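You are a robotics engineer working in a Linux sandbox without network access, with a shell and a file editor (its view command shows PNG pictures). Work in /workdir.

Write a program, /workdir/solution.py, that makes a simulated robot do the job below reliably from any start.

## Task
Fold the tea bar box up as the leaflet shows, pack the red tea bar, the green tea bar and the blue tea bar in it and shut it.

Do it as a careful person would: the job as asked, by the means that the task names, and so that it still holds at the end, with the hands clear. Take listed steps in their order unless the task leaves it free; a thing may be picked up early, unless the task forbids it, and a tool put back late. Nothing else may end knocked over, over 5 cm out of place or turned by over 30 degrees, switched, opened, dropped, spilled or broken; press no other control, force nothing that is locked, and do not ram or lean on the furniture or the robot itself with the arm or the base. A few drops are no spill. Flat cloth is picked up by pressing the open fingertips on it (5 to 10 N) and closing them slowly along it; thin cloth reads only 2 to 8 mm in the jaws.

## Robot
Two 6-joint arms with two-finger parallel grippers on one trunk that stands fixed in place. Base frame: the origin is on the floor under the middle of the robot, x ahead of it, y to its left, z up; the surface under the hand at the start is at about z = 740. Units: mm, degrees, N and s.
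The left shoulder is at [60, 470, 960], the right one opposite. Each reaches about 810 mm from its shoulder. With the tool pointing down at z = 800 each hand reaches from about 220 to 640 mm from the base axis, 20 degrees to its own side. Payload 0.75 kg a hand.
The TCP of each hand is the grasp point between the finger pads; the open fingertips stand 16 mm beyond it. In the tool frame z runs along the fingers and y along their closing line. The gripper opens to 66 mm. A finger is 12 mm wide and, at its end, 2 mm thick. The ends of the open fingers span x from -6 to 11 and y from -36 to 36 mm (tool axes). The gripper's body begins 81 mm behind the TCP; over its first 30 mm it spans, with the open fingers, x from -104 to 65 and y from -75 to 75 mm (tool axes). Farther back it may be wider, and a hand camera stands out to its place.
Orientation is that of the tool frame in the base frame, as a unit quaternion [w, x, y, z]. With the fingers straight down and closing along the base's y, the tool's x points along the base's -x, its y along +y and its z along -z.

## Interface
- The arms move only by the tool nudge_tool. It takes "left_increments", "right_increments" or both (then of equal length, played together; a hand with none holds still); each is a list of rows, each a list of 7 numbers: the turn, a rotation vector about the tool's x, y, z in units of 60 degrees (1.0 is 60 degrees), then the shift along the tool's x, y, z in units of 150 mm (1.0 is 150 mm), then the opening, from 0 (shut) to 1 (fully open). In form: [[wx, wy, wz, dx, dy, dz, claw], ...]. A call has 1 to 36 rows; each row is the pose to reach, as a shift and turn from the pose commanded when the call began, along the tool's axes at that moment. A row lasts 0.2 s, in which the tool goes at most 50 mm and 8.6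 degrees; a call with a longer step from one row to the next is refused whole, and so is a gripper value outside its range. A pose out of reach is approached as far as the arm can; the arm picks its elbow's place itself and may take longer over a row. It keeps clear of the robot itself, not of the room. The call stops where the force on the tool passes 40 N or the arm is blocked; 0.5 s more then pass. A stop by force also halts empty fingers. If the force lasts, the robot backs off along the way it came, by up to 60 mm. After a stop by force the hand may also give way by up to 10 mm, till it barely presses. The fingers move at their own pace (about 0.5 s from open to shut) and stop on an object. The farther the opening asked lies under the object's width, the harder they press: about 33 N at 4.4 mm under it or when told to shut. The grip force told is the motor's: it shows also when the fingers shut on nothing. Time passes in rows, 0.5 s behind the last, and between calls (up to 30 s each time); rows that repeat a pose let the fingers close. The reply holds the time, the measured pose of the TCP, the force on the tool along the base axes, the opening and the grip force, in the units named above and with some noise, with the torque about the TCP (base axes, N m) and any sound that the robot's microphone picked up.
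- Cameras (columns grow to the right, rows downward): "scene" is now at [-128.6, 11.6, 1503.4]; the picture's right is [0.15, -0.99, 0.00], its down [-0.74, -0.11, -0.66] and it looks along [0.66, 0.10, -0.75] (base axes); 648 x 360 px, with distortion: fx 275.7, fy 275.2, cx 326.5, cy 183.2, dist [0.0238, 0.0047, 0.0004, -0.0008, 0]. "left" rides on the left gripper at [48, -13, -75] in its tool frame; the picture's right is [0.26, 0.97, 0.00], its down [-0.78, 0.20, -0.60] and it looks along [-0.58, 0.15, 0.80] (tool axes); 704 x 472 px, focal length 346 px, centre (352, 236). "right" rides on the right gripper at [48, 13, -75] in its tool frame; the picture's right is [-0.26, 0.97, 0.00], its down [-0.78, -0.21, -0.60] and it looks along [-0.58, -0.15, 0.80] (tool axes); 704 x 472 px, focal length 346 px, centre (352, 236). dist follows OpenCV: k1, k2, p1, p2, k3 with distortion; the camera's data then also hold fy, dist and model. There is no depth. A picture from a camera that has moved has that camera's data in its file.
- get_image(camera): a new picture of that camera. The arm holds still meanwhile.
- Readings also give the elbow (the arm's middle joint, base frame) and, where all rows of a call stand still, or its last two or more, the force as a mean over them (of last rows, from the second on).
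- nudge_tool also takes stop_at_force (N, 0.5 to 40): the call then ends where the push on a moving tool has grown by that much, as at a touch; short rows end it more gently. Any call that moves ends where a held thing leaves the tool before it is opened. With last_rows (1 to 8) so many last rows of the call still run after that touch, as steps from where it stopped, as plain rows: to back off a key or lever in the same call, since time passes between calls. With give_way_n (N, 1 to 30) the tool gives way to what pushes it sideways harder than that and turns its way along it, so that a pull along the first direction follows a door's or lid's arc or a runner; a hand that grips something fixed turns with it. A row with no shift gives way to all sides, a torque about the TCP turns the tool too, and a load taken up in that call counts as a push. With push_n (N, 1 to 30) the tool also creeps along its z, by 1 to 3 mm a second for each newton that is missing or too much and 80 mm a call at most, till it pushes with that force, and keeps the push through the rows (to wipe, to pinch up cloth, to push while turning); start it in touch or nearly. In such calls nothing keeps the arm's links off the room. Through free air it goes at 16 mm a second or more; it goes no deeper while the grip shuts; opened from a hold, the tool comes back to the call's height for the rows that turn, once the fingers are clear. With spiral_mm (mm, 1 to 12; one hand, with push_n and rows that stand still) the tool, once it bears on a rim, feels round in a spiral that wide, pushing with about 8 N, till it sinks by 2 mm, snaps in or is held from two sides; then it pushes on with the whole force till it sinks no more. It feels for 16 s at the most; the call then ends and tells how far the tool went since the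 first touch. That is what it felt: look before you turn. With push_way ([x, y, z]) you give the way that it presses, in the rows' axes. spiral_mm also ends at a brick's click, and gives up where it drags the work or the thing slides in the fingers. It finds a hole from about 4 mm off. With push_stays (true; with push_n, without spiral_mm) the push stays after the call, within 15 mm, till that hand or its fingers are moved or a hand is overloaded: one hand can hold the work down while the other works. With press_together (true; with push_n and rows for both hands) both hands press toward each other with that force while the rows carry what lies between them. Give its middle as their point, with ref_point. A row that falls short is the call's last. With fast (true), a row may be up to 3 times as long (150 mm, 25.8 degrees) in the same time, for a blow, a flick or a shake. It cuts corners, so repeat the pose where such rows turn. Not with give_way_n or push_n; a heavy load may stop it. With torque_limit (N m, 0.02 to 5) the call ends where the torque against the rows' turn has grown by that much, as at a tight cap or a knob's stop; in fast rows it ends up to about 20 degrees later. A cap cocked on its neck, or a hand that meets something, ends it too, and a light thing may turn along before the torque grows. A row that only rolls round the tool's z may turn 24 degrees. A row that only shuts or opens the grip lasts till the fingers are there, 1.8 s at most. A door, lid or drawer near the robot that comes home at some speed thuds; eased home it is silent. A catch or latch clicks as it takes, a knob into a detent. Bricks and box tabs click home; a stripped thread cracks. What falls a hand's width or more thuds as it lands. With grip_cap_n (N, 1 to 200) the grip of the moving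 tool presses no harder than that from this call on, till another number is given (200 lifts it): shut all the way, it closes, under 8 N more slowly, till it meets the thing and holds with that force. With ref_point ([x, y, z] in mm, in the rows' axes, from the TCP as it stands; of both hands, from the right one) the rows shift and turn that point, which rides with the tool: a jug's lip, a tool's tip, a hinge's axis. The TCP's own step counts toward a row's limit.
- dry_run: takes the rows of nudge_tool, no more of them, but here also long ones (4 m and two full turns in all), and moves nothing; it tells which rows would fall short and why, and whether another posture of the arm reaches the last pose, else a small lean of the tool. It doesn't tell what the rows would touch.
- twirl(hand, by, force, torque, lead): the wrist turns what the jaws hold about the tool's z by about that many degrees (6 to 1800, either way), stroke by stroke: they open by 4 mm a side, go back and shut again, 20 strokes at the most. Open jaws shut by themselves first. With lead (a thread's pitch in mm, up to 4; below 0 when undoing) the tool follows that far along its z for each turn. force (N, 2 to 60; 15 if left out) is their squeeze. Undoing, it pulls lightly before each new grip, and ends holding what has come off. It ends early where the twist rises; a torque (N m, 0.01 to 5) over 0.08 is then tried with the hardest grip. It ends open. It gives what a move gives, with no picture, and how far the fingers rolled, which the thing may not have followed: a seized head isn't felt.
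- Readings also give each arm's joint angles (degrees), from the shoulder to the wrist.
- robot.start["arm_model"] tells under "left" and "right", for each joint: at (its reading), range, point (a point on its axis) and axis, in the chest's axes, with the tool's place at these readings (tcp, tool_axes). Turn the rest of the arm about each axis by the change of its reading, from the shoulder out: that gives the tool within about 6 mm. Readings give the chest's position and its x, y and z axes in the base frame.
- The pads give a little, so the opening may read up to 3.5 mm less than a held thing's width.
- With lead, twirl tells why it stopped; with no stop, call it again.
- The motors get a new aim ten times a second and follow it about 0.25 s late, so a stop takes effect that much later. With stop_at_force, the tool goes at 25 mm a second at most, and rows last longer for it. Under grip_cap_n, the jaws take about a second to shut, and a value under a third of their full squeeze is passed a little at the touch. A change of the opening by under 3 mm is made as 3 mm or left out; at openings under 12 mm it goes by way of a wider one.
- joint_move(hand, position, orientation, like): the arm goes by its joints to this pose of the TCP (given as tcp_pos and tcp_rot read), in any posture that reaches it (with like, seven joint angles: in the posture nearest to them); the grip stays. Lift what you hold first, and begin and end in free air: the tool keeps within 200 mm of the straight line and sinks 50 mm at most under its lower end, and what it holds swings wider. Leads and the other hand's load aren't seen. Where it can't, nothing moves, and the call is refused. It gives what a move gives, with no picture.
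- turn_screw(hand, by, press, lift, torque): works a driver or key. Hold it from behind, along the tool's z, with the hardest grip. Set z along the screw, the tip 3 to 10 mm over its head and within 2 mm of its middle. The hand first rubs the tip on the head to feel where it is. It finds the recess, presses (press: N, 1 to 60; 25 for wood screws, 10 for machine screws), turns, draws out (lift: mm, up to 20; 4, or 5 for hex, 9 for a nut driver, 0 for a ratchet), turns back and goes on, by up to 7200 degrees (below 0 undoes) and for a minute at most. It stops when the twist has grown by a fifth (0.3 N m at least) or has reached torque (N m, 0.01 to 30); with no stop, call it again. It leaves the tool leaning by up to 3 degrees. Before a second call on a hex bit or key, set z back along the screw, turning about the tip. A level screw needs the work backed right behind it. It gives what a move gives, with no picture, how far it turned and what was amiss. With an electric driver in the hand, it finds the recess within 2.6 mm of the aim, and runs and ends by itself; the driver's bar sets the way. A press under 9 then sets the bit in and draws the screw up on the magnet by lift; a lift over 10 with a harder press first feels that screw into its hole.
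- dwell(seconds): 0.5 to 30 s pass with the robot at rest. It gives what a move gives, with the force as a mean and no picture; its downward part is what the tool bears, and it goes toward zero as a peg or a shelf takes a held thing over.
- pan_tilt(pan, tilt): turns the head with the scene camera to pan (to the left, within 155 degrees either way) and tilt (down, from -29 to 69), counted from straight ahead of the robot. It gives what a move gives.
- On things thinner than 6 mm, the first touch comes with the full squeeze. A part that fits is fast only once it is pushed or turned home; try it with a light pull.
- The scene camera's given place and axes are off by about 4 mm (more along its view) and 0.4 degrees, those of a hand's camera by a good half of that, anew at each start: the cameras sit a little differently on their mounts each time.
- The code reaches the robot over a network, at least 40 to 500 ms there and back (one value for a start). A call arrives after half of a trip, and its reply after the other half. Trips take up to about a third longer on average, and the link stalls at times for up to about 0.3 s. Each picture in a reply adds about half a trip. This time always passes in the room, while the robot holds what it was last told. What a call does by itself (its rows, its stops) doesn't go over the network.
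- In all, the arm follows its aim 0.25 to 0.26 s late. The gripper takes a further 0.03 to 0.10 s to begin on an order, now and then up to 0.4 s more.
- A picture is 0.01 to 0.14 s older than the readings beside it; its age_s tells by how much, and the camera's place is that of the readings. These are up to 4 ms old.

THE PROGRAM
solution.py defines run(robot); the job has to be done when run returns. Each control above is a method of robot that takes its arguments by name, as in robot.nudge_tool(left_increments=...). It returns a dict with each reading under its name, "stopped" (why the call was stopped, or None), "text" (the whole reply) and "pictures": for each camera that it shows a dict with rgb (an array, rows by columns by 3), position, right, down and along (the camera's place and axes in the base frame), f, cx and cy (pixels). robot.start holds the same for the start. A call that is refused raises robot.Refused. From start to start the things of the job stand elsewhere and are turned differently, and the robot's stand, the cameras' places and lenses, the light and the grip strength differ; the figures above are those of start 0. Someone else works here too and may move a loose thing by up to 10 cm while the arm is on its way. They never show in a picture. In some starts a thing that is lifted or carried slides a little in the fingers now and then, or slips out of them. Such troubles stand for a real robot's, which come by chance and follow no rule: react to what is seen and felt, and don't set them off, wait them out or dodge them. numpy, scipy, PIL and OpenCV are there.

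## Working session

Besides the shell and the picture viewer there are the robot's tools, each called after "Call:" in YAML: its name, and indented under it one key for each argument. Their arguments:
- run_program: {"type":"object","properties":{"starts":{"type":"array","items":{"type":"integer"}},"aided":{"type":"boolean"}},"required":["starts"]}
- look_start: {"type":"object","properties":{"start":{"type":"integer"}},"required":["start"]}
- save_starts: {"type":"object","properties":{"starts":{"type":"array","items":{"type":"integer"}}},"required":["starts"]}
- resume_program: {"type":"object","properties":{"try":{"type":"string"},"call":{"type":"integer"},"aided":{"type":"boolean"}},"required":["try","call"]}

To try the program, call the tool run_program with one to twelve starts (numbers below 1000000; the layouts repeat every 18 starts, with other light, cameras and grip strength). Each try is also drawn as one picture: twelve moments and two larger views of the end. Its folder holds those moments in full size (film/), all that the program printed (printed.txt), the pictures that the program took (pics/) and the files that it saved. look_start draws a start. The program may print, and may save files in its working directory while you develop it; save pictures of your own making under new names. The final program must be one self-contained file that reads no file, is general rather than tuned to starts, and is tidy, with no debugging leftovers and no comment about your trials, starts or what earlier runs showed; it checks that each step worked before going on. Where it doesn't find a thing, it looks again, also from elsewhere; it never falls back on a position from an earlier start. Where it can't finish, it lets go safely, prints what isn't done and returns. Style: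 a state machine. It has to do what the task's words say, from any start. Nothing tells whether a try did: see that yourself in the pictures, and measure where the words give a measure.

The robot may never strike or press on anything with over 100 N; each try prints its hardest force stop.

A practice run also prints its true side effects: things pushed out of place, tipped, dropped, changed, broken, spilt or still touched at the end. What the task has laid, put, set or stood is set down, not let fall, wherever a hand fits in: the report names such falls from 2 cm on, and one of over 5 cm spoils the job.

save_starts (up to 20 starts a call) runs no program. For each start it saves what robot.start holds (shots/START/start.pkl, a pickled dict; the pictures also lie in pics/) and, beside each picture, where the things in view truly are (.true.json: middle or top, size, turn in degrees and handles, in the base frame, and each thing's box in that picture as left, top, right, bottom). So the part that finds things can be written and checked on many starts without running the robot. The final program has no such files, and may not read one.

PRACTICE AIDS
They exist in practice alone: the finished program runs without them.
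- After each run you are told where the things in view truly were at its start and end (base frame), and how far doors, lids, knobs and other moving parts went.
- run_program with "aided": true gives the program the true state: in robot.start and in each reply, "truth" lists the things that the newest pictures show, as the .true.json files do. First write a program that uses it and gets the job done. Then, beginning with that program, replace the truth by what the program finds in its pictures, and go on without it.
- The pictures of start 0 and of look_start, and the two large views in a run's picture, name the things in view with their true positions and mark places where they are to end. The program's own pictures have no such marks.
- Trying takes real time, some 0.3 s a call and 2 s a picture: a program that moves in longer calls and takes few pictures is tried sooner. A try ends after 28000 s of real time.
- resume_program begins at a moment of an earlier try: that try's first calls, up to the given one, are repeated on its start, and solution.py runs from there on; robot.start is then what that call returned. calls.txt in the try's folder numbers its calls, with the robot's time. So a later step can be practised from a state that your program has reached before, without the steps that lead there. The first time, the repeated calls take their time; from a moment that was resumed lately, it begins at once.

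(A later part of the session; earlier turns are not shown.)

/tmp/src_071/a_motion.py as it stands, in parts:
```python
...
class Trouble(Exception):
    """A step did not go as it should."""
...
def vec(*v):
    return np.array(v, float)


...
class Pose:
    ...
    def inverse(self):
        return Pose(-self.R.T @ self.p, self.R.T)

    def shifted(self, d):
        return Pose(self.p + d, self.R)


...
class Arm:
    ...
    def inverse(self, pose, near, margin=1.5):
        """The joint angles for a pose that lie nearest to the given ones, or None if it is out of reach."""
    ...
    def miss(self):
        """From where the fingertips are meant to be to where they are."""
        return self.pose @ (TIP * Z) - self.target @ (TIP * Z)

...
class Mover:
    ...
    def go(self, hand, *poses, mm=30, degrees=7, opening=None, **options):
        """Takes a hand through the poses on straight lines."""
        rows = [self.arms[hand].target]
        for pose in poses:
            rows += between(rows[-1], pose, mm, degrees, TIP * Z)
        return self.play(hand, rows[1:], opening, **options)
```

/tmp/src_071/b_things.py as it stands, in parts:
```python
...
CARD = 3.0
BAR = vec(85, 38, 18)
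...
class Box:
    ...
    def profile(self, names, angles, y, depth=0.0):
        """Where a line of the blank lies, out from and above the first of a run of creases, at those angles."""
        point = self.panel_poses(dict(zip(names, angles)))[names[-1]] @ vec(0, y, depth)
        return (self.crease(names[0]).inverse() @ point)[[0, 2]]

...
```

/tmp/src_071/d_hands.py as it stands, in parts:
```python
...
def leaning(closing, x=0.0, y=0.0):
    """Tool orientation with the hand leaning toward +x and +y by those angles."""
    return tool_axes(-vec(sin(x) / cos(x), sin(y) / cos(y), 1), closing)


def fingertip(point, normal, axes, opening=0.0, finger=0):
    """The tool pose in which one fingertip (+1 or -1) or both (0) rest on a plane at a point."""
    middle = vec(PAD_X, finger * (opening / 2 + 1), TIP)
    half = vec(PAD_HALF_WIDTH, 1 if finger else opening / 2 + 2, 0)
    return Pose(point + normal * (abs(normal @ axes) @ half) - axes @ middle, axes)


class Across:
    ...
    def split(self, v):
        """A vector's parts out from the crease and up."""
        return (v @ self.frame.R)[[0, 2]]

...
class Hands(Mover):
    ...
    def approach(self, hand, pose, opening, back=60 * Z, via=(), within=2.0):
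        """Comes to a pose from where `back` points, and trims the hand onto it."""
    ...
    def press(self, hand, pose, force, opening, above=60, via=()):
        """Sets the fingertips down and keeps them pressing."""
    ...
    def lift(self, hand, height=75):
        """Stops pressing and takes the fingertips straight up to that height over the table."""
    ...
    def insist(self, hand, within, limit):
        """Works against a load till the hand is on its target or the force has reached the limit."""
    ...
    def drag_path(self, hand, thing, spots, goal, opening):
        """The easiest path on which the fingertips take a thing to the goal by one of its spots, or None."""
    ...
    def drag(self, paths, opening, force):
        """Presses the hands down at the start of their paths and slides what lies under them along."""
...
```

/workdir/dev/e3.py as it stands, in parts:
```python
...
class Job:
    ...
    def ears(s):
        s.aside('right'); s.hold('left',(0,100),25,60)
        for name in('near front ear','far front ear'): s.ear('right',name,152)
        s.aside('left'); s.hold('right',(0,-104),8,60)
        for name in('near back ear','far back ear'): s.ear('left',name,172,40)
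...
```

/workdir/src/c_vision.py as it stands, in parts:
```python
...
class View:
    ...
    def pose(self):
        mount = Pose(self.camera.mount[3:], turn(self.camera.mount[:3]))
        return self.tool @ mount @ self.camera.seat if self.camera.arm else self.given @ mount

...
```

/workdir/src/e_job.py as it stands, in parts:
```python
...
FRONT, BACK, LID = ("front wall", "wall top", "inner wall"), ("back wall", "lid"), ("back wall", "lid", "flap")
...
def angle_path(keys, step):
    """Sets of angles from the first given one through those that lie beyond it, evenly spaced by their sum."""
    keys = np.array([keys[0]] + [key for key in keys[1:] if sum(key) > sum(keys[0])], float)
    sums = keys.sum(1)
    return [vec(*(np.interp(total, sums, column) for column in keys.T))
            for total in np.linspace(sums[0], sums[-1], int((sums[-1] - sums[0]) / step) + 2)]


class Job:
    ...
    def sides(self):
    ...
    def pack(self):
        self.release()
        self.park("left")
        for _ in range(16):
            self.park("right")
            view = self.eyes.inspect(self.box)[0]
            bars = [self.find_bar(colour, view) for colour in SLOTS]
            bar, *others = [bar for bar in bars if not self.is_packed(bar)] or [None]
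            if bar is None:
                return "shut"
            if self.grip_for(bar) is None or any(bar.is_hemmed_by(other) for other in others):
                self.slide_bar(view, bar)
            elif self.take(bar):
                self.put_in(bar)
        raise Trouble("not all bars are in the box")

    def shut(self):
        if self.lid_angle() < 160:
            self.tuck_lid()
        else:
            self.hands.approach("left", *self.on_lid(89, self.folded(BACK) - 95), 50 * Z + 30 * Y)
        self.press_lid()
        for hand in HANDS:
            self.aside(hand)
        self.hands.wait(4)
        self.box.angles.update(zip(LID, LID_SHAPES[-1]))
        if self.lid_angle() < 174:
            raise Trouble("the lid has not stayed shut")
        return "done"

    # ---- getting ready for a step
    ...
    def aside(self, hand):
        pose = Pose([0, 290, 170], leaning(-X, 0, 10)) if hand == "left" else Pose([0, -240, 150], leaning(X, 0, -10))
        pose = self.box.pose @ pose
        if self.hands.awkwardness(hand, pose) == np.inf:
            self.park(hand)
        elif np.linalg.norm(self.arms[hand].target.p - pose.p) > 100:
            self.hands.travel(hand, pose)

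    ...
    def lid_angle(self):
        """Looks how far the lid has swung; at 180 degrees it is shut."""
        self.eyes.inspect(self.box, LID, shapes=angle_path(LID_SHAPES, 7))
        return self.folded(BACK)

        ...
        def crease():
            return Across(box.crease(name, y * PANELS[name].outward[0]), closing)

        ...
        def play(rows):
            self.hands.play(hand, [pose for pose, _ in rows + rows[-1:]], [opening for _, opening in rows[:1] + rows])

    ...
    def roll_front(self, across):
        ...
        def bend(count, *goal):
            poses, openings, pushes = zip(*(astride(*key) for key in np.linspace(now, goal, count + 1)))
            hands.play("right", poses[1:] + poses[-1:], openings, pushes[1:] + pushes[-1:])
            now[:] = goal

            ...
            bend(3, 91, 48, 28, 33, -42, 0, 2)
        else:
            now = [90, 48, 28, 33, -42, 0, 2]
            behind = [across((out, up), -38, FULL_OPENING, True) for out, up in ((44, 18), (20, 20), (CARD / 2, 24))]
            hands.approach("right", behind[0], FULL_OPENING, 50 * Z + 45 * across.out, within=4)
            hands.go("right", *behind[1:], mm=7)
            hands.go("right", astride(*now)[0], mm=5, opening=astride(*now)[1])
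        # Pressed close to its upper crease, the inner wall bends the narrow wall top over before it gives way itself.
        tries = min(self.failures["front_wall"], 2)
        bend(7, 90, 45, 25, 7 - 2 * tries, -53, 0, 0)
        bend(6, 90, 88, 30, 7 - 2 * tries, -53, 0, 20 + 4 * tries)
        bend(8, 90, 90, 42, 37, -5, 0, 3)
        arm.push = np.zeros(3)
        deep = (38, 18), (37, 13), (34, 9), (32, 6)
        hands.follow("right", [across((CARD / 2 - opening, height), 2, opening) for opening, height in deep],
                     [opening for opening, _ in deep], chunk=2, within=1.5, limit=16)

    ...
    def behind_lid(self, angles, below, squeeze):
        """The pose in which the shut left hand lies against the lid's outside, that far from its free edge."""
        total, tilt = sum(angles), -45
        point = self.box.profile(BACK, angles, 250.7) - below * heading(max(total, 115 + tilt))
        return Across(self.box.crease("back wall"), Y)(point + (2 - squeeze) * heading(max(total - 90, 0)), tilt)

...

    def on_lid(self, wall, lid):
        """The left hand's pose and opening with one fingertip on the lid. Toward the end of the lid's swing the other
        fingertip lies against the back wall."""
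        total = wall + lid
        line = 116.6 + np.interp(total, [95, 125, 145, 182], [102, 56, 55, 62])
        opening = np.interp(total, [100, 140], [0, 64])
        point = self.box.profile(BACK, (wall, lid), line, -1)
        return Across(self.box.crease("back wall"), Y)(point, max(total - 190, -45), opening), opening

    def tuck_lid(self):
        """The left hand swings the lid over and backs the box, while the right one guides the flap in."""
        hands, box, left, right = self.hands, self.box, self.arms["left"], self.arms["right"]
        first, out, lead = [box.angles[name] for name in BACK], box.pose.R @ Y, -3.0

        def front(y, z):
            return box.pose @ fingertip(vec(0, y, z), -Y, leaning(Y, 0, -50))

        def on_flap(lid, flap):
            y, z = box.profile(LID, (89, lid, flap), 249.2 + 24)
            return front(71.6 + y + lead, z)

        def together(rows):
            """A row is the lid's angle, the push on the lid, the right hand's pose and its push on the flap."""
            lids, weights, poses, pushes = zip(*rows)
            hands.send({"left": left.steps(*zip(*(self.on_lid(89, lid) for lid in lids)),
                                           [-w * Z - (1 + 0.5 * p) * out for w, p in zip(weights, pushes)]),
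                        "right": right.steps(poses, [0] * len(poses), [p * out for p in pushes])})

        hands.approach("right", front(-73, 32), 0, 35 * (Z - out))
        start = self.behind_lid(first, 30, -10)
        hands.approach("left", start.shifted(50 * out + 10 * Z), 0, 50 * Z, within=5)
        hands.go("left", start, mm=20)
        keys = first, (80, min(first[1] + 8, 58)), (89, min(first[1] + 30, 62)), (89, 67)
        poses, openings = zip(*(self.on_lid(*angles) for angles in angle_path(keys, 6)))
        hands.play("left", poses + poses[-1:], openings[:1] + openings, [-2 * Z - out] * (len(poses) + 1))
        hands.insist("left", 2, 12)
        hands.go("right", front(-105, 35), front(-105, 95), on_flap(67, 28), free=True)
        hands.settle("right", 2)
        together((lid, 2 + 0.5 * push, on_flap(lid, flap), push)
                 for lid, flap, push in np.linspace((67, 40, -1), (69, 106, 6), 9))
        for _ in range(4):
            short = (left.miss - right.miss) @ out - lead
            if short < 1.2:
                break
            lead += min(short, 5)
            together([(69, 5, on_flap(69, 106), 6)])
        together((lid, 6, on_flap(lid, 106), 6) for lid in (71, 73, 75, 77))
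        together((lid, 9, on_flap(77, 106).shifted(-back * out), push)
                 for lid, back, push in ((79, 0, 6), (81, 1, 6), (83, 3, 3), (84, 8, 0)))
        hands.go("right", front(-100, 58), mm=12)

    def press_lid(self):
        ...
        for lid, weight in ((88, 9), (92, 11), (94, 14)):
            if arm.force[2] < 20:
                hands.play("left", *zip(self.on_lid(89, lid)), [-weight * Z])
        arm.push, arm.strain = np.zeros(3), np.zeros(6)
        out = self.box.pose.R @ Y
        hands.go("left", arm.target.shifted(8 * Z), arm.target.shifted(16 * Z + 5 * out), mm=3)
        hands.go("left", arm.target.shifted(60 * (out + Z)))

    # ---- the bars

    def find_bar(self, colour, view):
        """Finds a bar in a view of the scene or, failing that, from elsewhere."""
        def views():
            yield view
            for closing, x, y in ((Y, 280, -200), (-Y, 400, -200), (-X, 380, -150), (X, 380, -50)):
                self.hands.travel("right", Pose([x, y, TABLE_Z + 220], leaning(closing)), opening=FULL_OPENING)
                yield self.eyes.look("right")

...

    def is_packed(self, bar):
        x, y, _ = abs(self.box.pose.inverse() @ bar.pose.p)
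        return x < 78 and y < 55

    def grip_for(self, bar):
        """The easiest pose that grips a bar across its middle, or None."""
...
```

```bash
cd /workdir; cp -r src /tmp/src_073; python3 - <<'E'
p='src/e_job.py'; s=open(p).read()
def rep(a,b):
    global s
    assert s.count(a)==1,a
    s=s.replace(a,b)
rep('''        tries = min(self.failures["front_wall"], 2)
        bend(7, 90, 45, 25, 7 - 2 * tries, -53, 0, 0)
        bend(6, 90, 88, 30, 7 - 2 * tries, -53, 0, 20 + 4 * tries)
''','''        # If the finger is held up, it has pressed too near to the crease or too far from it, and tries beside that.
        reach = 7 - 2 * (self.failures["front_wall"] % 2)
        for step, force in ((3, 20), (-6, 24), (0, 24)):
            bend(7, 90, 45, 25, reach, -53, 0, 0)
            bend(6, 90, 88, 30, reach, -53, 0, force)
            outward, upward = across.split(arm.miss)
            if upward < 4:
                break
            reach += step if outward > -1 else -3
''')
rep('''            y, z = box.profile(LID, (89, lid, flap), 249.2 + 24)
            return front(71.6 + y + lead, z)
''','''            y, z = box.profile(LID, (89, lid, flap), 249.2 + np.interp(flap, [40, 75, 106], [24, 26, 31]))
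            return front(71.6 + y + lead, max(z, 54.5))
''')
rep('''        together((lid, 6, on_flap(lid, 106), 6) for lid in (71, 73, 75, 77))
        together((lid, 9, on_flap(77, 106).shifted(-back * out), push)
                 for lid, back, push in ((79, 0, 6), (81, 1, 6), (83, 3, 3), (84, 8, 0)))
''','''        for _ in range(4):
            together((lid, 6, on_flap(min(lid, 77), 106), 6) for lid in (71, 73, 75, 77, 79, 81))
            if left.miss[2] < 0.5:
                break
            lead += 2.5  # The flap has landed on the front wall: the lid is eased up, and the flap pushed farther in.
            together((lid, 3, on_flap(max(lid, 73), 106), 6) for lid in (77, 74, 71, 71))
        else:
            raise Trouble("the flap does not pass the front wall")
        together((lid, 9, on_flap(77, 106).shifted(-back * out), push)
                 for lid, back, push in ((82, 1, 6), (83, 3, 3), (84, 8, 0)))
''')
rep('''        if self.lid_angle() < 174:
            raise Trouble("the lid has not stayed shut")
        return "done"
''','''        if self.lid_angle() < 168:
            raise Trouble("the lid has not stayed shut")
        self.feel_lid()
        return "done"
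''')
rep('''    # ---- the bars
''','''    def feel_lid(self):
        """Touches the lid's front edge, which lies a little under the front wall's top once the flap is home."""
        y, z = self.box.profile(BACK, (87.5, 95), 232)
        self.hands.press("right", self.box.pose @ fingertip(vec(0, 71.6 + y, z), Z, leaning(X, 0, -10), 40), 10, 40)
        self.hands.lift("right", 110)
        self.aside("right")

    # ---- the bars
''')
rep('''            if bar is None:
                return "shut"
            if self.grip_for(bar) is None''','''            if bar is None:
                bar = min(bars, key=lambda packed: self.in_box(packed)[1])
                if self.in_box(bar)[1] > -13:
                    return "shut"
                self.move_back(bar)
            elif self.grip_for(bar) is None''')
rep('''    def is_packed(self, bar):
        x, y, _ = abs(self.box.pose.inverse() @ bar.pose.p)
        return x < 78 and y < 55
''','''    def in_box(self, bar):
        """Where a bar's middle lies in the box's frame."""
        return (self.box.pose.inverse() @ bar.pose.p)[:2]

    def is_packed(self, bar):
        return (abs(self.in_box(bar)) < (78, 72)).all()

    def move_back(self, bar):
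        """Moves a bar that has slipped into the box away from the front wall, where the flap has to go."""
        hands, (x, y) = self.hands, self.in_box(bar)
        if y < -32:  # It leans on the wall and, being raised, looks farther away than it is.
            start, end = (self.box.pose @ fingertip(vec(np.clip(x - 18, -55, 55), along, 53), Z, leaning(X, 0, -20), 20)
                          for along in (-130, -40))
            hands.approach("right", start, 20)
            hands.go("right", end, mm=8)
            hands.lift("right", 110)
        else:
            goal = bar.place + self.box.pose.R @ ((4 - y) * Y)
            hands.drag({"right": hands.drag_path("right", bar, [(CARD + BAR[2]) * Z], goal, 14)}, 14, 6)
''')
open(p,'w').write(s)
E
grep -n "threading\|def split" src/*.py; sed -n '/def fold_up/,/def raise_front/p' src/e_job.py | head -130; (timeout 100 python3 dev/fake2.py all 1 3 2>&1 | tail -25)
```

```text
src/d_hands.py:37:    def split(self, v):
    def fold_up(self, name, y, closing, length, final, tilts=(-6, -6), lean=0.0, limit=31):
        """With the left hand, levers a panel off the table and bends it to `final`, from where it springs back."""
        hands, box, arm = self.hands, self.box, self.arms["left"]

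        def crease():
            return Across(box.crease(name, y * PANELS[name].outward[0]), closing)

        for _ in range(5):
            via = self.detour(crease()((length, 0), 0))
            if box.angles[name] > 24:
                break
            if hands.lever("left", crease(), length, 44, 16, tilts[0], FULL_OPENING, via):
                box.angles[name] = 15
                self.eyes.inspect(box)
                break
            self.eyes.inspect(box, [name], ["left"])
        else:
            raise Trouble(f"the finger slips off the {name}'s edge")
        across, first = crease(), box.angles[name]

        def edge(a):
            return length * heading(a) + CARD / 2 * (heading(a - 90) + [0, 1])

        def opening(a):
            return np.interp(a, [40, 105], [FULL_OPENING, 22])

        def behind(a, clear=0.0):
            tilt = np.interp(a, [40, 125], tilts)
            below = np.interp(a, [35, 70], [min(edge(first)[1] - 2, 7), 7])
            point = edge(a) - below * heading(max(a, 86 + tilt)) + clear * heading(max(a - 90, 0))
            return across(point, tilt, opening(a), True, np.interp(a, [40, 110], [0, lean]))

        def push(a):
            return -np.interp(a, [30, 80], [7, 0]) * across.towards(a) + (1 + a / 30) * across.towards(a + 90)

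        def reached():
            out, up = edge(aim) - 7 * heading(aim) + across.split(arm.miss)
            return np.degrees(np.arctan2(up - CARD / 2, out) + CARD / 2 / length) % 360

        if first > 24:
            hands.approach("left", behind(first, 10), opening(first), via=via)
        else:
            hands.go("left", behind(first, 9), behind(first, 6), mm=10)
        aim = min(final, 128)
        angles = np.linspace(first, aim, int((aim - first) / 11) + 2)
        hands.play("left", [behind(a) for a in (first, *angles)], [opening(a) for a in (first, first, *angles[:-1])],
                   [push(a) for a in (first, *angles)])
        for force in (6, 12, 17, 21, 24, 24, 24):
            if reached() > final - 3 or np.linalg.norm(arm.force) > limit:
                break
            aim = min(reached() + 9, final)
            hands.play("left", [behind(aim)], pushes=[force * across.towards(aim + 90)])
        arm.push, bent = np.zeros(3), reached()
        back = [behind(a, 2) for a in np.linspace(aim, max(0.57 * final + 1.5, 88), 5)]
        hands.play("left", back + between(back[-1], back[-1].shifted(60 * Z + 10 * across.out), 20, 8))
        if bent < final - 20:
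            box.angles[name] = 0.55 * bent
            raise Trouble(f"the {name} has been bent to {bent:.0f} degrees only")

    def fold_ear(self, hand, name, final, radius):
        """Sweeps an ear inward with one finger, then squeezes it toward its side between both."""
        panel, height = PANELS[name], 17
        side = PANELS[panel.parent]
        inward, along = -side.outward, panel.outward
        outer, axes = -np.sign(CLOSING[hand] @ inward), leaning(CLOSING[hand], 0, 24 * along[1])
        slant = cos(self.box.angles[panel.parent])
        hinge, spare = vec(side.hinge[0], panel.hinge[1], height) - inward * height * slant, max(28 * slant, 0)

        def behind(a, opening, finger, clear=0.0, r=radius):
            normal = along * sin(a) - inward * cos(a)
            point = hinge + r * (along * cos(a) + inward * sin(a)) + normal * (CARD / 2 + clear)
            return self.box.pose @ fingertip(point, normal, axes, opening, finger), opening

        def astride(a, gap, clear=0.0):
            return behind(a, min(FULL_OPENING, radius * sin(a) + CARD / 2 * (1 - cos(a)) + gap), -outer, clear)

        def play(rows):
            self.hands.play(hand, [pose for pose, _ in rows + rows[-1:]], [opening for _, opening in rows[:1] + rows])

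        angle = self.box.angles[name]
        first = np.clip(angle, 0, 30)
        start = behind(first, 50, outer, 10 + spare - 58 * sin(min(angle, 0)))[0]
        self.hands.approach(hand, start, 50, 55 * Z, self.detour(start) if hand == "left" else ())
        play([(pose, 50) for pose in between(start, behind(first, 50, outer)[0], 15, 8)]
             + [behind(a, np.interp(a, [10, 70], [50, 22]), outer) for a in np.linspace(first, 102, 8)[1:]]
             + [behind(102, opening, outer, 0, 34) for opening in (10, 0)])
        play([behind(84, opening, -outer, 0, 34) for opening in (0, 14, 28, 42, 56)]
             + [astride(a, np.interp(a, [90, 130, final], [13 + spare, 4 + spare, 0]))
                for a in np.linspace(96, final, 8)]
             + [astride(final, 0)])
        back = [astride(a, np.interp(a, [110, final], [20, 8]), 3) for a in np.linspace(final, 0.57 * final - 16.5, 6)]
        last, opening = back[-1]
        play(back + [(pose, opening) for pose in between(last, last.shifted(70 * Z), 35, 8)])

    def raise_front(self, across):
== 1 The box is folded, packed and shut.
 room 588.0 [235, 1762] red1[ 267. -215. -123.]>[ 292. -244. -123.] blue1[ 485. -170.  144.]>[ 404. -244.  144.] (gap 18) card2[388. 113.  14.]>[382.  66.   0.] card1[382.  66.   0.]>[382. -50.   0.]
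     front_wall/roll_front/follow {'hands': 14, 'box': 3}
     front_wall/seat_front {'hands': 17, 'box': 3}
     back_wall/raise_back {'box': 2}
     shut/tuck_lid/approach {'tips': 2}
     shut/tuck_lid {'box': 1}
     shut/tuck_lid/together {'box': 1}
     shut/press_lid {'box': 6}
     shut/aside/travel {'tips': 1}
== 3 The box is folded, packed and shut.
 room 584.0 [241, 1813] green1[ 571.  -37. -122.]>[ 556. -252. -122.] blue1[ 445. -132.  116.]>[ 444. -252.  116.] red1[ 296. -107.  -26.]>[ 300. -236.  -26.] card2[415.  97. -14.]>[382.  66.   0.] card1[382.  66.   0.]>[382. -50.   0.]
     front_wall/roll_front/follow {'hands': 14, 'box': 3}
     front_wall/seat_front {'hands': 17, 'box': 3}
     back_wall/raise_back {'box': 2}
     shut/tuck_lid/approach {'tips': 2}
     shut/tuck_lid {'box': 1}
     shut/tuck_lid/together {'box': 1}
     shut/press_lid {'box': 6}
     shut/aside/travel {'tips': 1}
```

```bash
cd /workdir; for s in 218 225 227 229 231 222 216 230; do echo "== $s"; grep -E "together|press_lid" runs/073_start$s/log.txt | sed -E 's/^[0-9]+ #[0-9]+ [a-z_]+\/([a-z_]+\/)?//; s/bar\([^)]*\)//g; s/ w[0-9]+//g' | head -8 | cut -c1-140; done; grep -B12 -A3 "did not touch down" runs/073_start227/log.txt runs/073_start231/log.txt -h | grep -v -E "settle|park" | cut -c1-170 | tail -24
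```

```text
== 218
together L(-4,44,50) e(-6,-3,-4) F(0,3,2) R(7,-58,77) e(4,1,5) F(-2,-5,2) | BW=85 L=76 F=88 NBE=89 FBE=90 box(377,-56,741,-2,0) 
together L(-3,42,48) e(-6,-3,-2) F(-1,5,4) R(10,-61,59) e(7,0,4) F(-1,-3,3) | BW=88 L=79 F=94 
together L(-4,42,40) e(-6,-1,-7) F(0,2,3) R(3,-70,55) e(0,-1,1) F(2,0,-1) | L=91 F=88 box(377,-54,741,-2,0) 
press_lid L(-4,42,38) e(-6,0,-7) F(-2,4,4) | L=95 F=85 
press_lid L(-4,40,40) e(-6,-2,-3) F(-2,5,10) | BW=90 L=92 F=88 NBE=91 
press_lid L(-3,40,41) e(-6,-2,-1) F(-3,6,14) | 
press_lid L(0,47,55) e(-2,0,-3) F(3,-3,-1) | BW=88 L=95 F=84 
press_lid L(3,109,114) e(1,2,-4) F(3,-3,-1) | 
== 225
together L(-3,46,50) e(-5,-2,-3) F(-1,6,2) R(4,-58,75) e(2,1,2) F(-2,-5,2) | BW=87 L=72 F=93  
together L(-2,44,49) e(-5,-1,-2) F(-3,8,6) R(8,-62,57) e(5,0,3) F(0,-6,3) | L=76 
together L(-3,44,40) e(-5,0,-7) F(-1,2,3) R(3,-70,53) e(1,-1,-2) F(2,1,-1) | L=91 F=88 
press_lid L(-3,44,38) e(-5,1,-7) F(-1,2,4) | L=94 F=86 
press_lid L(-3,44,38) e(-5,2,-5) F(-2,5,9) | 
press_lid L(-3,42,39) e(-5,0,-2) F(-3,5,14) | BW=91 L=92 F=88 
press_lid L(-1,48,55) e(-3,1,-3) F(2,-4,-1) | BW=88 L=95 F=84 
press_lid L(2,107,117) e(-1,0,-1) F(2,-3,0) | 
== 227
together L(-3,44,50) e(-5,-3,-3) F(-2,5,3) R(8,-59,76) e(6,-1,4) F(-1,-7,3) | BW=85 L=76 F=89 NBE=91 FBE=91 
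together L(-2,43,47) e(-5,-2,-3) F(-1,6,3) R(8,-62,57) e(6,0,2) F(-1,-4,2) | L=83 F=91 
together L(-4,43,38) e(-7,0,-9) F(-1,2,3) R(4,-69,53) e(1,0,-2) F(1,1,-2) | BW=87 L=94 F=85 box(385,-51,741,0,0) 
press_lid L(-4,43,39) e(-6,1,-6) F(-3,5,7) | 
press_lid L(-4,42,41) e(-6,-1,-2) F(-4,6,13) | BW=91 L=92 F=88 
press_lid L(-3,41,42) e(-6,-1,0) F(-5,8,17) | 
press_lid L(1,47,55) e(-2,0,-3) F(3,-4,0) | BW=88 L=95 F=84 box(387,-52,741,0,0) 
press_lid L(1,105,117) e(-2,-2,-1) F(3,-2,-1) | 
== 229
together L(-2,47,51) e(-4,0,-2) F(-2,4,2) R(10,-59,75) e(7,0,3) F(-1,-6,2) | BW=85 L=75 F=91 
together L(-2,46,51) e(-4,-1,-2) F(-1,6,4) R(11,-57,75) e(8,-1,3) F(-1,-7,2) | F=97 
together L(-2,46,47) e(-4,1,-3) F(-2,6,3) R(7,-59,57) e(5,0,3) F(-1,-5,2) | L=83 box(372,-47,741,-1,0) 
together L(-2,45,40) e(-4,2,-7) F(-1,3,1) R(1,-68,55) e(-1,-1,0) F(1,1,-2) | BW=88 L=92 F=88 
press_lid L(-2,45,38) e(-4,2,-7) F(-2,5,5) | L=94 F=86 
press_lid L(-2,43,40) e(-4,1,-2) F(-4,6,10) | BW=91 L=92 F=88 
press_lid L(-1,43,42) e(-4,1,0) F(-3,7,15) | 
press_lid L(0,48,52) e(-2,1,-6) F(3,-3,-1) | BW=88 L=95 F=84 box(373,-49,741,-1,0) 
== 231
together L(0,45,54) e(-2,-3,0) F(-1,7,3) R(6,-59,75) e(4,0,3) F(-1,-6,2) | BW=89 L=69 F=101 
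together L(0,44,48) e(-2,-1,-2) F(-1,6,3) R(3,-61,56) e(0,1,1) F(-3,-4,0) | L=80 
together L(0,43,41) e(-2,0,-6) F(-1,3,3) R(3,-71,53) e(0,-2,-2) F(2,2,-2) | BW=87 L=91 F=88 
press_lid L(0,44,39) e(-2,1,-6) F(-2,4,3) | L=95 F=84 
press_lid L(0,42,41) e(-3,-1,-2) F(-2,5,9) | BW=90 L=92 F=88 
press_lid L(0,41,42) e(-2,-1,0) F(-5,8,14) | 
press_lid L(0,48,53) e(-2,1,-5) F(4,-3,-1) | BW=87 L=95 F=84  
press_lid L(2,108,115) e(0,1,-3) F(1,-3,-1) | 
== 222
together L(0,46,53) e(-2,-2,0) F(-1,6,2) R(4,-58,74) e(1,1,2) F(-2,-5,2) | BW=86 L=72 F=98 
together L(0,44,48) e(-2,-1,-3) F(-2,5,2) R(5,-61,56) e(3,0,1) F(-1,-4,1) | L=81 F=97 
together L(-1,44,41) e(-3,1,-6) F(-1,3,3) R(4,-71,56) e(2,-2,2) F(3,1,-1) | L=90 F=88 box(382,-53,741,1,0) 
press_lid L(-1,44,38) e(-3,1,-7) F(-2,4,5) | L=95 F=85 
press_lid L(-1,43,40) e(-3,1,-2) F(-3,5,9) | BW=89 
press_lid L(0,42,41) e(-3,0,-1) F(-4,5,13) | WT=82 BW=90 L=92 F=87 
press_lid L(2,51,52) e(-1,4,-6) F(3,-4,-1) | BW=87 L=95 F=83 
press_lid L(0,106,114) e(-2,-1,-4) F(3,-2,0) | 
== 216
together L(1,47,51) e(-1,0,-2) F(-1,4,2) R(3,-57,76) e(1,2,3) F(-2,-6,2) | BW=85 L=76 F=88 
together L(2,43,52) e(-1,-2,2) F(-4,8,8) R(6,-63,57) e(3,-2,2) F(-2,-7,2) | BW=90 L=73 F=95 
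together L(6,39,55) e(4,-4,8) F(-5,7,16) R(4,-71,54) e(1,-1,0) F(2,2,-2) | box(386,-60,741,-1,0)    
press_lid L(7,38,57) e(5,-4,12) F(-5,8,19) | 
press_lid L(8,37,59) e(6,-5,17) F(-6,9,22) | box(388,-63,741,-1,0)    
press_lid L(4,48,59) e(1,0,0) F(3,-3,0) | BW=86 L=78 F=88 
press_lid L(2,108,117) e(-1,1,-2) F(2,-2,0) | BW=56 L=47 F=56 
together L(4,43,65) e(2,-4,12) F(-5,9,16) R(1,-60,70) e(-1,-1,-3) F(-3,-6,-1) | L=57 F=67 
== 230
together L(1,49,50) e(-2,1,-4) F(-1,4,1) R(3,-56,75) e(0,2,2) F(-2,-5,3) | BW=85 L=76 F=85 FBE=90 box(386,-49,741,3,0) 
together L(1,49,49) e(-2,2,-4) F(-1,3,3) R(4,-55,75) e(2,2,2) F(-2,-5,2) |  
together L(0,50,48) e(-2,3,-5) F(0,3,1) R(6,-54,76) e(3,2,4) F(-2,-5,2) | box(386,-47,741,3,0) 
together L(3,51,50) e(1,6,0) F(-5,13,12) R(8,-54,72) e(6,4,17) F(-10,-15,20) | WT=92 IW=88 L=79 F=82 box(388,-46,741,3,0)  
together L(6,44,54) e(4,1,7) F(-3,9,17) R(7,-65,63) e(4,1,9) F(0,1,0) | WT=94 IW=85 BW=91 L=74 F=88 box(391,-50,741,3,0)   
press_lid L(5,45,44) e(2,2,-1) F(0,2,8) | L=86 F=34 
press_lid L(5,45,45) e(2,3,2) F(-2,6,14) | F=21 
press_lid L(5,45,45) e(2,3,3) F(-3,7,18) | L=88 F=12 
  CAL left [-0.2  0.   0.3  0.4  0.3 -0.1] [-0.1  0.1  0.1 -0.1 -2.1  0.3] [(189, 189, 0.06), (134, 134, 0.09), (49, 51, 0.18)]
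  CAL right [-0.9 -0.1  0.   2.6  0.6 -3.7] [ 0.  -0.1 -0.  -0.1 -1.5 -3.5] [(160, 160, 0.01), (103, 106, 0.12), (41, 41, 0.26)]
34 #18 STATE clear_table
  BAR red (315,-94,117) in box (-82,-218,0) err(-1,2,-1)
  BAR green (428,-187,53) in box (45,-289,0) err(-1,2,0)
  BAR blue (632,-117,150) in box (234,-184,0) err(0,2,0)
40 #20 drag/press/approach R(47,-290,23) e(-1,-1,0) F(1,0,1) w18 | bar(352,-178,749,54,0) 
42 #21 slide_bar/drag/press R(45,-293,12) e(-3,-4,-6) F(0,-1,2) w18 | 
!! sliding the green bar: the right hand did not touch down where it should
44 #22 clear_table/slide_bar/lift R(48,-288,74) e(0,0,-1) F(-1,0,-2) w18 | 
  BAR red (315,-94,118) in box (-81,-218,0) err(-1,2,0)
--
57 #28 slide_bar/drag/press R(204,-261,19) e(2,-2,-1) F(1,0,7) w18 | 
61 #29 clear_table/slide_bar/drag R(250,-434,19) e(1,3,-1) F(1,3,10) w18 | bar(555,-254,749,123,0) 
63 #30 slide_bar/drag/lift R(249,-438,94) e(0,-1,4) F(0,1,-2) w18 | 
  BAR red (337,-56,142) in box (35,-233,0) err(0,5,0)
  BAR green (449,-249,103) in box (140,-430,0) err(-1,7,-3)
  BAR blue (554,-250,125) in box (245,-436,0) err(0,5,2)
71 #33 drag/press/approach R(41,-231,25) e(3,2,2) F(0,-1,1) w18 | bar(237,-55,749,141,0) 
75 #36 slide_bar/drag/press R(36,-235,14) e(-2,-2,-4) F(-1,1,1) w18 | 
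76 #37 slide_bar/drag/press R(34,-237,10) e(-4,-4,-8) F(0,0,0) w18 | 
!! sliding the red bar: the right hand did not touch down where it should
78 #38 clear_table/slide_bar/lift R(39,-231,76) e(1,2,1) F(0,0,-1) w18 | 
  BAR red (235,-49,142) in box (-67,-222,0) err(-2,6,1)
```

```bash
cd /workdir; for s in 216 230; do echo "== $s"; sed -n '/shut: the lid has not/,$p' runs/073_start$s/log.txt | grep -v -E "settle|let_go|travel|approach" | sed -E 's/^[0-9]+ #//; s/ [a-z_]+\/([a-z_]+\/)?/ /; s/bar\([^)]*\)//g; s/ w[0-9]+//g' | head -42 | cut -c1-190; done
```

```text
== 216
!! shut: the lid has not stayed shut
457 STATE shut
458 SEE lid_angle [388.3 -63.2  -1.5] err[ 0.7 -0.4 -0.3] FW=90/89 WT=79/82 IW=100/98 BW=49/51 L=46/44 F=55/56 NS=88/89 NFE=86 NBE=93 NWg=93/91 FS=89/89 FFE=83 FBE=103 FWg=90/88
461 tuck_lid L(2,108,140) e(0,1,0) F(-2,2,1) | 
462 tuck_lid L(4,45,66) e(1,-3,12) F(-4,5,13) | BW=91 L=55 NWg=90 FWg=87 box(389,-66,741,-1,0)    
463 tuck_lid R(-1,-75,97) e(-4,2,-4) F(-2,0,0) | 
467 together L(4,43,65) e(2,-4,12) F(-5,9,16) R(1,-60,70) e(-1,-1,-3) F(-3,-6,-1) | L=57 F=67 
470 together L(5,43,62) e(2,-2,11) F(-4,8,14) R(3,-64,50) e(0,-3,-4) F(-1,-8,-4) | BW=88 L=68 
473 together L(7,43,57) e(4,0,10) F(-2,5,16) R(6,-78,49) e(4,-9,-6) F(2,-3,-4) | BW=85 L=78 F=29 box(392,-67,741,-1,0)    
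476 tuck_lid R(4,-102,58) e(2,-1,0) F(2,1,-2) | BW=87 F=43 
477 press_lid L(4,44,45) e(2,1,0) F(-1,2,9) | L=88 F=29 box(390,-66,741,-1,0) 
478 press_lid L(4,41,46) e(2,-1,4) F(-2,2,14) | BW=91 L=86 F=23 
479 press_lid L(5,41,47) e(2,-1,5) F(-4,5,19) | F=11 
480 press_lid L(3,46,57) e(1,-1,-1) F(3,-3,0) | BW=88 L=82 F=32 
481 press_lid L(2,106,117) e(0,-1,-1) F(2,-3,1) | BW=56 L=53 
485 SEE lid_angle [388.9 -63.9  -1.5] err[-1.5  1.9 -0.2] FW=90/89 WT=79/82 IW=100/98 BW=51/52 L=51/50 F=42/32 NS=88/89 NFE=86 NBE=93 NWg=93/90 FS=90/89 FFE=83 FBE=103 FWg=90/87
!! shut: the lid has not stayed shut
489 STATE shut
490 SEE lid_angle [389.3 -64.4  -1.5] err[-1.1  1.4 -0.2] FW=91/89 WT=79/82 IW=100/98 BW=51/52 L=50/50 F=42/32 NS=88/89 NFE=86 NBE=93 NWg=93/90 FS=90/89 FFE=83 FBE=103 FWg=90/87
494 tuck_lid L(2,94,141) e(-1,2,0) F(-1,2,1) | 
495 tuck_lid L(2,51,51) e(-1,3,-3) F(-2,1,2) | BW=85 L=72 NWg=88 box(394,-70,741,-2,0)  
496 insist L(2,51,51) e(-1,3,-3) F(-3,3,2) | 
497 insist L(3,48,53) e(1,1,-1) F(-2,2,1) | 
498 tuck_lid R(-1,-77,95) e(-3,1,-5) F(-2,-1,0) | 
502 together L(2,46,53) e(0,-1,0) F(-2,8,4) R(4,-61,73) e(1,-2,0) F(-2,-6,0) | L=74 F=88 
505 together L(2,46,51) e(0,-2,-2) F(0,3,2) R(7,-58,75) e(5,-3,3) F(-2,-9,4) | L=78 F=86 
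506 together L(7,49,51) e(5,4,1) F(-6,11,8) R(11,-56,72) e(8,1,18) F(-9,-16,22) | F=76 box(398,-65,741,-2,0)    
509 together L(6,46,44) e(3,2,-3) F(-1,2,5) R(6,-62,67) e(3,3,12) F(1,1,1) | BW=90 L=86 F=34 
512 tuck_lid R(3,-101,61) e(1,1,3) F(1,1,-2) | 
513 press_lid L(6,45,45) e(3,2,0) F(-2,6,8) | F=28 
514 press_lid L(7,44,46) e(4,2,3) F(-4,7,14) | F=18 
515 press_lid L(7,44,47) e(4,2,5) F(-3,6,19) | F=11 
516 press_lid L(5,49,55) e(2,2,-3) F(3,-5,0) | BW=87 L=84 F=31 box(398,-67,741,-2,0) 
517 press_lid L(4,110,115) e(1,3,-3) F(3,-3,-1) | BW=54 L=53 
521 SEE lid_angle [395.2 -64.7  -1.8] err[-3.1  1.7  0.4] FW=91 WT=79/82 IW=100/97 BW=52/52 L=51/52 F=45/31 NS=88/89 NFE=86 NBE=93 NWg=93/88 FS=90/90 FFE=83 FBE=103 FWg=90/88
!! shut: the lid has not stayed shut
525 STATE shut
526 SEE lid_angle [396.4 -64.8  -2. ] err[-1.9  1.6  0.3] FW=91 WT=79/82 IW=100/97 BW=52/52 L=51/52 F=45/31 NS=88/89 NFE=86 NBE=93 NWg=93/88 FS=90/90 FFE=83 FBE=103 FWg=90/88
529 tuck_lid L(3,91,141) e(0,2,0) F(-2,2,1) | 
530 tuck_lid L(22,54,73) e(20,6,19) F(2,3,12) | BW=77 L=59 NS=90 box(415,-79,741,-7,0)    
531 tuck_lid R(-3,-76,95) e(-5,1,-5) F(-1,0,-2) | BW=79 
536 together L(14,51,61) e(11,4,7) F(0,7,10) R(1,-58,72) e(-1,1,0) F(-4,-7,-0) | BW=84 L=62 F=38 NBE=110 FBE=106 
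== 230
!! shut: the lid has not stayed shut
445 STATE shut
446 SEE lid_angle [385.4 -52.    2.1] err[-5.  -2.2 -0.6] FW=92/89 WT=79/94 IW=100/85 BW=51/52 L=50/50 F=40/29 NS=83/90 NFE=86 NBE=93 NWg=107/90 FS=92/91 FFE=88 FBE=91 FWg=89/88
451 tuck_lid L(1,95,142) e(-1,2,1) F(-2,2,0) | 
452 tuck_lid L(26,56,76) e(23,8,22) F(-4,15,21) | BW=68 L=61 NWg=88 box(411,-70,741,-2,0)    
453 tuck_lid R(1,-76,96) e(-2,1,-5) F(-2,0,1) | BW=70 
458 together L(24,46,72) e(21,-1,19) F(2,3,12) R(-2,-51,76) e(-4,8,4) F(-2,-1,1) | BW=75 NS=92 NBE=108 NWg=90 FBE=102 
461 together L(21,42,69) e(19,-3,19) F(3,4,14) R(-2,-53,58) e(-5,8,4) F(-2,0,2) | BW=80 NBE=110 
464 together L(7,43,48) e(4,0,1) F(1,0,8) R(1,-72,52) e(-1,-3,-2) F(2,0,-3) | BW=86 L=83 F=-35 NBE=89 box(402,-63,741,-1,0)    
467 tuck_lid R(2,-102,59) e(-1,0,1) F(1,0,-2) | L=89 F=-14 
468 press_lid L(4,46,40) e(2,3,-5) F(-1,3,7) | L=93 F=-25 
469 press_lid L(4,46,43) e(2,4,0) F(-2,5,13) | 
470 press_lid L(4,46,44) e(2,4,2) F(-4,8,19) | 
471 press_lid L(2,50,55) e(-1,3,-3) F(3,-4,-1) | L=81 F=-5 
472 press_lid L(3,108,116) e(0,1,-2) F(2,-2,-1) | 
476 SEE lid_angle [395.  -71.5  -7.1] err[-6.3 -9.1 -6.1] FW=91/89 WT=79/94 IW=100/85 BW=86/86 L=77/81 F=56/-5 NS=83/92 NFE=86 NBE=93 NWg=107/90 FS=92 FFE=88 FBE=91 FWg=89/89
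!! shut: the lid has not stayed shut
480 STATE shut
481 SEE lid_angle [396.9 -65.8  -2.6] err[-4.5 -3.4 -1.6] FW=91/89 WT=79/94 IW=100/85 BW=86/86 L=79/81 F=42/-5 NS=83/92 NFE=85 NBE=93 NWg=107/90 FS=92 FFE=88 FBE=91 FWg=89/89
484 press_lid L(2,46,41) e(-1,3,-4) F(-4,6,10) | BW=91 L=88 box(403,-66,741,-1,0)    
485 press_lid L(2,45,43) e(0,3,0) F(-5,7,15) | 
486 press_lid L(3,45,44) e(0,3,2) F(-6,10,20) | F=-10 box(404,-68,741,-1,0) 
487 press_lid L(2,47,57) e(0,0,-1) F(5,-4,-0) | BW=86 L=82 F=-6 
488 press_lid L(2,107,117) e(0,0,-1) F(3,-3,-1) | 
492 SEE lid_angle [398.5 -69.4  -1.7] err[-5.4 -1.4 -0.3] FW=91/89 WT=79/94 IW=100/85 BW=83/86 L=85/81 F=80/-6 NS=83/92 NFE=85 NBE=93 NWg=107/90 FS=92 FFE=88 FBE=91 FWg=89/89
!! shut: the lid has not stayed shut
496 STATE shut
497 SEE lid_angle [398.8 -69.7  -1.7] err[-5.  -1.7 -0.3] FW=91/89 WT=79/94 IW=100/85 BW=86/86 L=80/81 F=75/-6 NS=83/92 NFE=85 NBE=93 NWg=107/90 FS=92 FFE=88 FBE=91 FWg=89/89
499 press_lid L(1,45,41) e(-1,2,-4) F(-4,7,8) | BW=91 L=88 box(406,-72,741,-1,0)    
500 press_lid L(3,44,43) e(0,2,0) F(-4,7,13) | box(407,-74,741,-1,0) 
501 press_lid L(3,43,44) e(0,1,2) F(-5,9,19) | F=-9  
502 press_lid L(0,47,54) e(-2,-1,-4) F(4,-5,-1) | BW=86 L=84 F=-6 box(408,-76,741,-1,0)   
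503 press_lid L(1,107,113) e(-2,0,-5) F(3,-3,-1) | BW=52 L=55 
507 SEE lid_angle [402.8 -76.7  -1.2] err[-5.6 -0.7 -0. ] FW=91/89 WT=79/94 IW=100/85 BW=50/52 L=57/55 F=49/-6 NS=82/92 NFE=85 NBE=93 NWg=107/90 FS=92/91 FFE=87 FBE=91 FWg=89/88
!! shut: the lid has not stayed shut
511 STATE shut
512 SEE lid_angle [403.1 -77.5  -1.5] err[-5.3 -1.5 -0.2] FW=92/89 WT=79/94 IW=100/85 BW=50/52 L=55/55 F=40/-6 NS=82/92 NFE=85 NBE=93 NWg=107/90 FS=92/91 FFE=87 FBE=91 FWg=89/88
515 tuck_lid L(2,86,140) e(0,-1,0) F(-3,2,0) | 
516 tuck_lid L(30,60,77) e(27,12,23) F(-5,14,19) | BW=65 L=62 box(430,-94,741,-7,0)    
517 tuck_lid R(2,-76,97) e(0,1,-4) F(0,-1,0) | BW=67 box(430,-97,741,-7,0)    
522 together L(28,51,75) e(26,4,22) F(0,7,15) R(-1,-49,77) e(-3,10,4) F(-1,0,1) | BW=71 L=60 NBE=100 
525 together L(26,43,77) e(23,-2,27) F(1,6,18) R(1,-53,58) e(-2,8,3) F(-2,0,1) | BW=74 NBE=104 FWg=90 box(427,-103,741,-8,0)    
```

```bash
cd /workdir; python3 - <<'E'
p='src/e_job.py'; s=open(p).read()
def rep(a,b):
    global s
    assert s.count(a)==1,a
    s=s.replace(a,b)
rep('''    def on_lid(self, wall, lid):
        """The left hand's pose and opening with one fingertip on the lid. Toward the end of the lid's swing the other
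        fingertip lies against the back wall."""
        total = wall + lid
        line = 116.6 + np.interp(total, [95, 125, 145, 182], [102, 56, 55, 62])
        opening = np.interp(total, [100, 140], [0, 64])
''','''    def on_lid(self, wall, lid, share=1.0):
        """The left hand's pose and opening with one fingertip on the lid; with a share of 0, right at its crease.
        Toward the end of the lid's swing the other fingertip lies against the back wall."""
        total = wall + lid
        line = 120.6 + share * np.interp(total, [95, 125, 145, 182], [98, 52, 51, 58])
        opening = share * np.interp(total, [100, 140], [0, 64])
''')
rep('''    def tuck_lid(self):
        """The left hand swings the lid over and backs the box, while the right one guides the flap in."""
        hands, box, left, right = self.hands, self.box, self.arms["left"], self.arms["right"]
        first, out, lead = [box.angles[name] for name in BACK], box.pose.R @ Y, -3.0
''','''    def swing_lid(self):
        """Stands the back wall up and swings the lid over, till its wings are between the sides. A lid that has been
        creased is pushed at its crease first, lest the wings come down on the back ears."""
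        hands, out = self.hands, self.box.pose.R @ Y
        wall, lid = first = [self.box.angles[name] for name in BACK]
        if lid > 30:
            start, lid = self.behind_lid(first, 130, -10), min(lid, 52)
            path = [*np.linspace((wall, lid, 0), (89, lid, 0), 7), *np.linspace((89, lid, 0), (89, 67, 1), 7)[1:]]
        else:
            start = self.behind_lid(first, 30, -10)
            path = angle_path([first, (80, lid + 8), (89, lid + 30), (89, 67)], 6)
        hands.approach("left", start.shifted(50 * out + 10 * Z), 0, 50 * Z, within=5)
        hands.go("left", start, mm=20)
        poses, openings = zip(*(self.on_lid(*key) for key in path))
        hands.play("left", poses + poses[-1:], openings[:1] + openings, [-2 * Z - out] * (len(poses) + 1))
        hands.insist("left", 2, 12)
        if self.arms["left"].miss[2] > 7:
            raise Trouble("a wing has caught on the rim")

    def tuck_lid(self):
        """The left hand brings the lid down and backs the box, while the right one guides the flap in."""
        hands, box, left, right = self.hands, self.box, self.arms["left"], self.arms["right"]
        rest, out, lead = np.clip(box.angles["flap"], 30, 50), box.pose.R @ Y, -3.0
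''')
rep('''        start = self.behind_lid(first, 30, -10)
        hands.approach("left", start.shifted(50 * out + 10 * Z), 0, 50 * Z, within=5)
        hands.go("left", start, mm=20)
        keys = first, (80, min(first[1] + 8, 58)), (89, min(first[1] + 30, 62)), (89, 67)
        poses, openings = zip(*(self.on_lid(*angles) for angles in angle_path(keys, 6)))
        hands.play("left", poses + poses[-1:], openings[:1] + openings, [-2 * Z - out] * (len(poses) + 1))
        hands.insist("left", 2, 12)
        hands.go("right", front(-105, 35), front(-105, 95), on_flap(67, 28), free=True)
''','''        self.swing_lid()
        hands.go("right", front(-105, 35), front(-105, 95), on_flap(67, rest - 22), free=True)
''')
rep("np.linspace((67, 40, -1), (69, 106, 6), 9))","np.linspace((67, rest - 10, -1), (69, 106, 6), 9))")
rep("together((lid, 3, on_flap(max(lid, 73), 106), 6) for lid in (77, 74, 71, 71))","together((lid, 3, on_flap(max(lid, 70), 106), 6) for lid in (77, 74, 71, 69, 69))")
open(p,'w').write(s)
E
cat dev/fake2.py | head -70; cat dev/mk.sh; awk 'length>120' src/*.py
```

```text
"""offline: perfect tracking and sight; reports reach and clearances"""
import pickle,sys,os,json
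os.chdir('/tmp')
exec(''.join(open(f'/workdir/src/{f}.py').read() for f in('a_motion','b_things','c_vision','d_hands','e_job')))
src=open('/workdir/dev/exp.py').read(); exec(src[src.index('from scipy.spatial import cKDTree'):src.index('CLEAR={}')])
np.set_printoptions(precision=0,suppress=True)
def panel_points(box,st=7):
    out=[]; P=box.panel_poses()
    for k,p in PANELS.items():
        if k not in G:
            o=np.array(p.outline); g=np.stack(np.meshgrid(np.arange(o[:,0].min(),o[:,0].max()+1,st),np.arange(o[:,1].min(),o[:,1].max()+1,st)),-1).reshape(-1,2)
            g=g[[cv2.pointPolygonTest(o.astype('f4'),(float(a),float(b)),False)>=0 for a,b in g]]
            e=np.concatenate([np.linspace(a,b,int(np.linalg.norm(a-b)/st)+2) for a,b in zip(o,np.roll(o,1,0))]); g=np.r_[g,e]; G[k]=np.c_[g,np.full(len(g),1.5)]
        out.append(P[k]@G[k])
    return np.concatenate(out)
G={}; W={}; ROWS=[0,0]
LIM=dict(hands=20,table=20,platform=14,box=10,wrist=14,elbow=25,roll=8,leaf=5,tips=3)
def where():
    f=sys._getframe(2); out=[]
    while f:
        if f.f_code.co_name not in('play','go','fsend','run','<module>'): out.append(f.f_code.co_name)
        f=f.f_back
    return '/'.join(out[::-1])
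def fsend(self,steps,**o):
    n=max(map(len,steps.values())); w=where(); bp=panel_points(job.box); bp=bp[bp[:,2]>748]; tree=cKDTree(bp) if len(bp) else None
    ROWS[0]+=1; ROWS[1]+=len(next(iter(self.within_limits({h:p+p[-1:]*(n-len(p)) for h,p in steps.items()},o.get('fast')).values())))
    for k in range(1,n):
        cur={h:steps[h][min(k,len(steps[h])-1)] if h in steps else Step(a.aim,0,0,a.opening) for h,a in self.arms.items()}
        P={h:hand_points(a,a.forward(cur[h].q+a.offset),cur[h].opening,cur[h].q+a.offset) for h,a in self.arms.items()}
        B=np.concatenate([P[h][0][P[h][1]:] for h in steps]); F=np.concatenate([P[h][0][:P[h][1]] for h in steps])
        L=B[(abs(B[:,1]-200)<220)&(B[:,2]<1010)]
        v=dict(hands=cKDTree(P['left'][0]).query(P['right'][0],distance_upper_bound=60)[0].min(),table=B[:,2].min()-740,platform=np.hypot(np.maximum(B[:,0]-165,0),np.maximum(B[:,2]-850,0)).min(),
           box=tree.query(B,distance_upper_bound=60)[0].min() if tree else 99,wrist=min(cur[h].q[4] for h in steps),elbow=min(cur[h].q[2] for h in steps),roll=min(175-abs(cur[h].q[5]) for h in steps),
           leaf=((job.room or 600)+.51*(L[:,2]-740)-L[:,0]).min(initial=99),tips=tree.query(F,distance_upper_bound=60)[0].min() if tree and o.get('fast') else 99)
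        for key,x in v.items():
            if x<LIM[key]: W.setdefault(w,{})[key]=min(W.get(w,{}).get(key,99),round(x))
    for h in steps:
        a=self.arms[h]; a.aim,a.way,a.command,a.opening=steps[h][-1]; a.q=a.aim.copy(); a.force=-a.push; a.width=max(a.opening,37.5 if 'take' in w or 'put_in' in w else 0)
    self.clicks=2; return True
def fjump(self,h,pose):
    a=self.arms[h]; a.aim=a.inverse(pose,Arm.EASY); a.q=a.aim.copy(); a.command=pose; a.adrift=False
Mover.send=fsend; Mover.jump=fjump; Mover.note=lambda s,r:None
def scene():
    v=View(Camera(None),S['pictures']['scene']); v.camera.mount[:]=0
    t=v.masks['table']|v.masks['card']|(v.masks['dark']&(painted(v.light.shape,[v.pixels(np.array([[225,-400,740],[720,-400,740],[720,400,740],[225,400,740]]))])>0))
    for b in BARS0: t|=cv2.dilate(v.cover(b),np.ones((9,9)))>0
    for b in [*BARS.values(),job.box]: t&=v.cover(b)==0
    v.masks['table']=t; return v
Eyes.look=lambda s,n: scene() if n=='scene' else None
Eyes.find_blank=lambda s:(job.box,View(Camera(None),S['pictures']['scene']))
Eyes.calibrate=lambda *a:None
Eyes.inspect=lambda s,*a,**k:[scene()]
Eyes.confirm=lambda *a:True
Eyes.find_bar=lambda s,c,v:BARS[c]
adjust=lambda *a:99
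_put=Job.put_in
def put(s,bar):
    _put(s,bar); bar.place[:]=*(s.box.pose@vec(SLOTS[bar.colour],4,0))[:2],90
Job.put_in=put
_dp=Hands.drag_path; DP=[0]
def dp(s,h,t,spots,goal,o):
    DP[0]=t,goal; return _dp(s,h,t,spots,goal,o)
Hands.drag_path=dp
_slide=Hands.drag
def slide(s,paths,*a):
    t,goal=DP[0]; p=t.place.copy(); _slide(s,paths,*a); t.place[:]=goal; N.append(f'{t.colour}{len(paths)}{p}>{goal}')
    if t.colour!='card':
        for o in BARS.values():
            if o is not t:
                d=min(cKDTree(o.pose@o.shape.points).query(lying(q)@t.shape.points)[0].min() for q in np.linspace(p,goal,20))
#!/bin/sh
# mk.sh [final | RUN_startN CALL] ; env STOP=state
cd /workdir
if [ "$1" = final ]; then cat src/[a-e]_*.py > solution.py; else
(cat src/[a-e]_*.py; echo "STOP='$STOP'; MAXFAIL=${MAXFAIL:-9}; HELP=${HELP:-0}"; if [ -n "$1" ]; then python3 -c "import glob;print('STATE=',repr(open(glob.glob('runs/$1*/state$2.pkl')[0],'rb').read()))"; else echo STATE=None; fi; cat dev/wrap.py; [ -n "$EXTRA" ] && cat $EXTRA) > solution.py; fi
python3 -m py_compile solution.py
```

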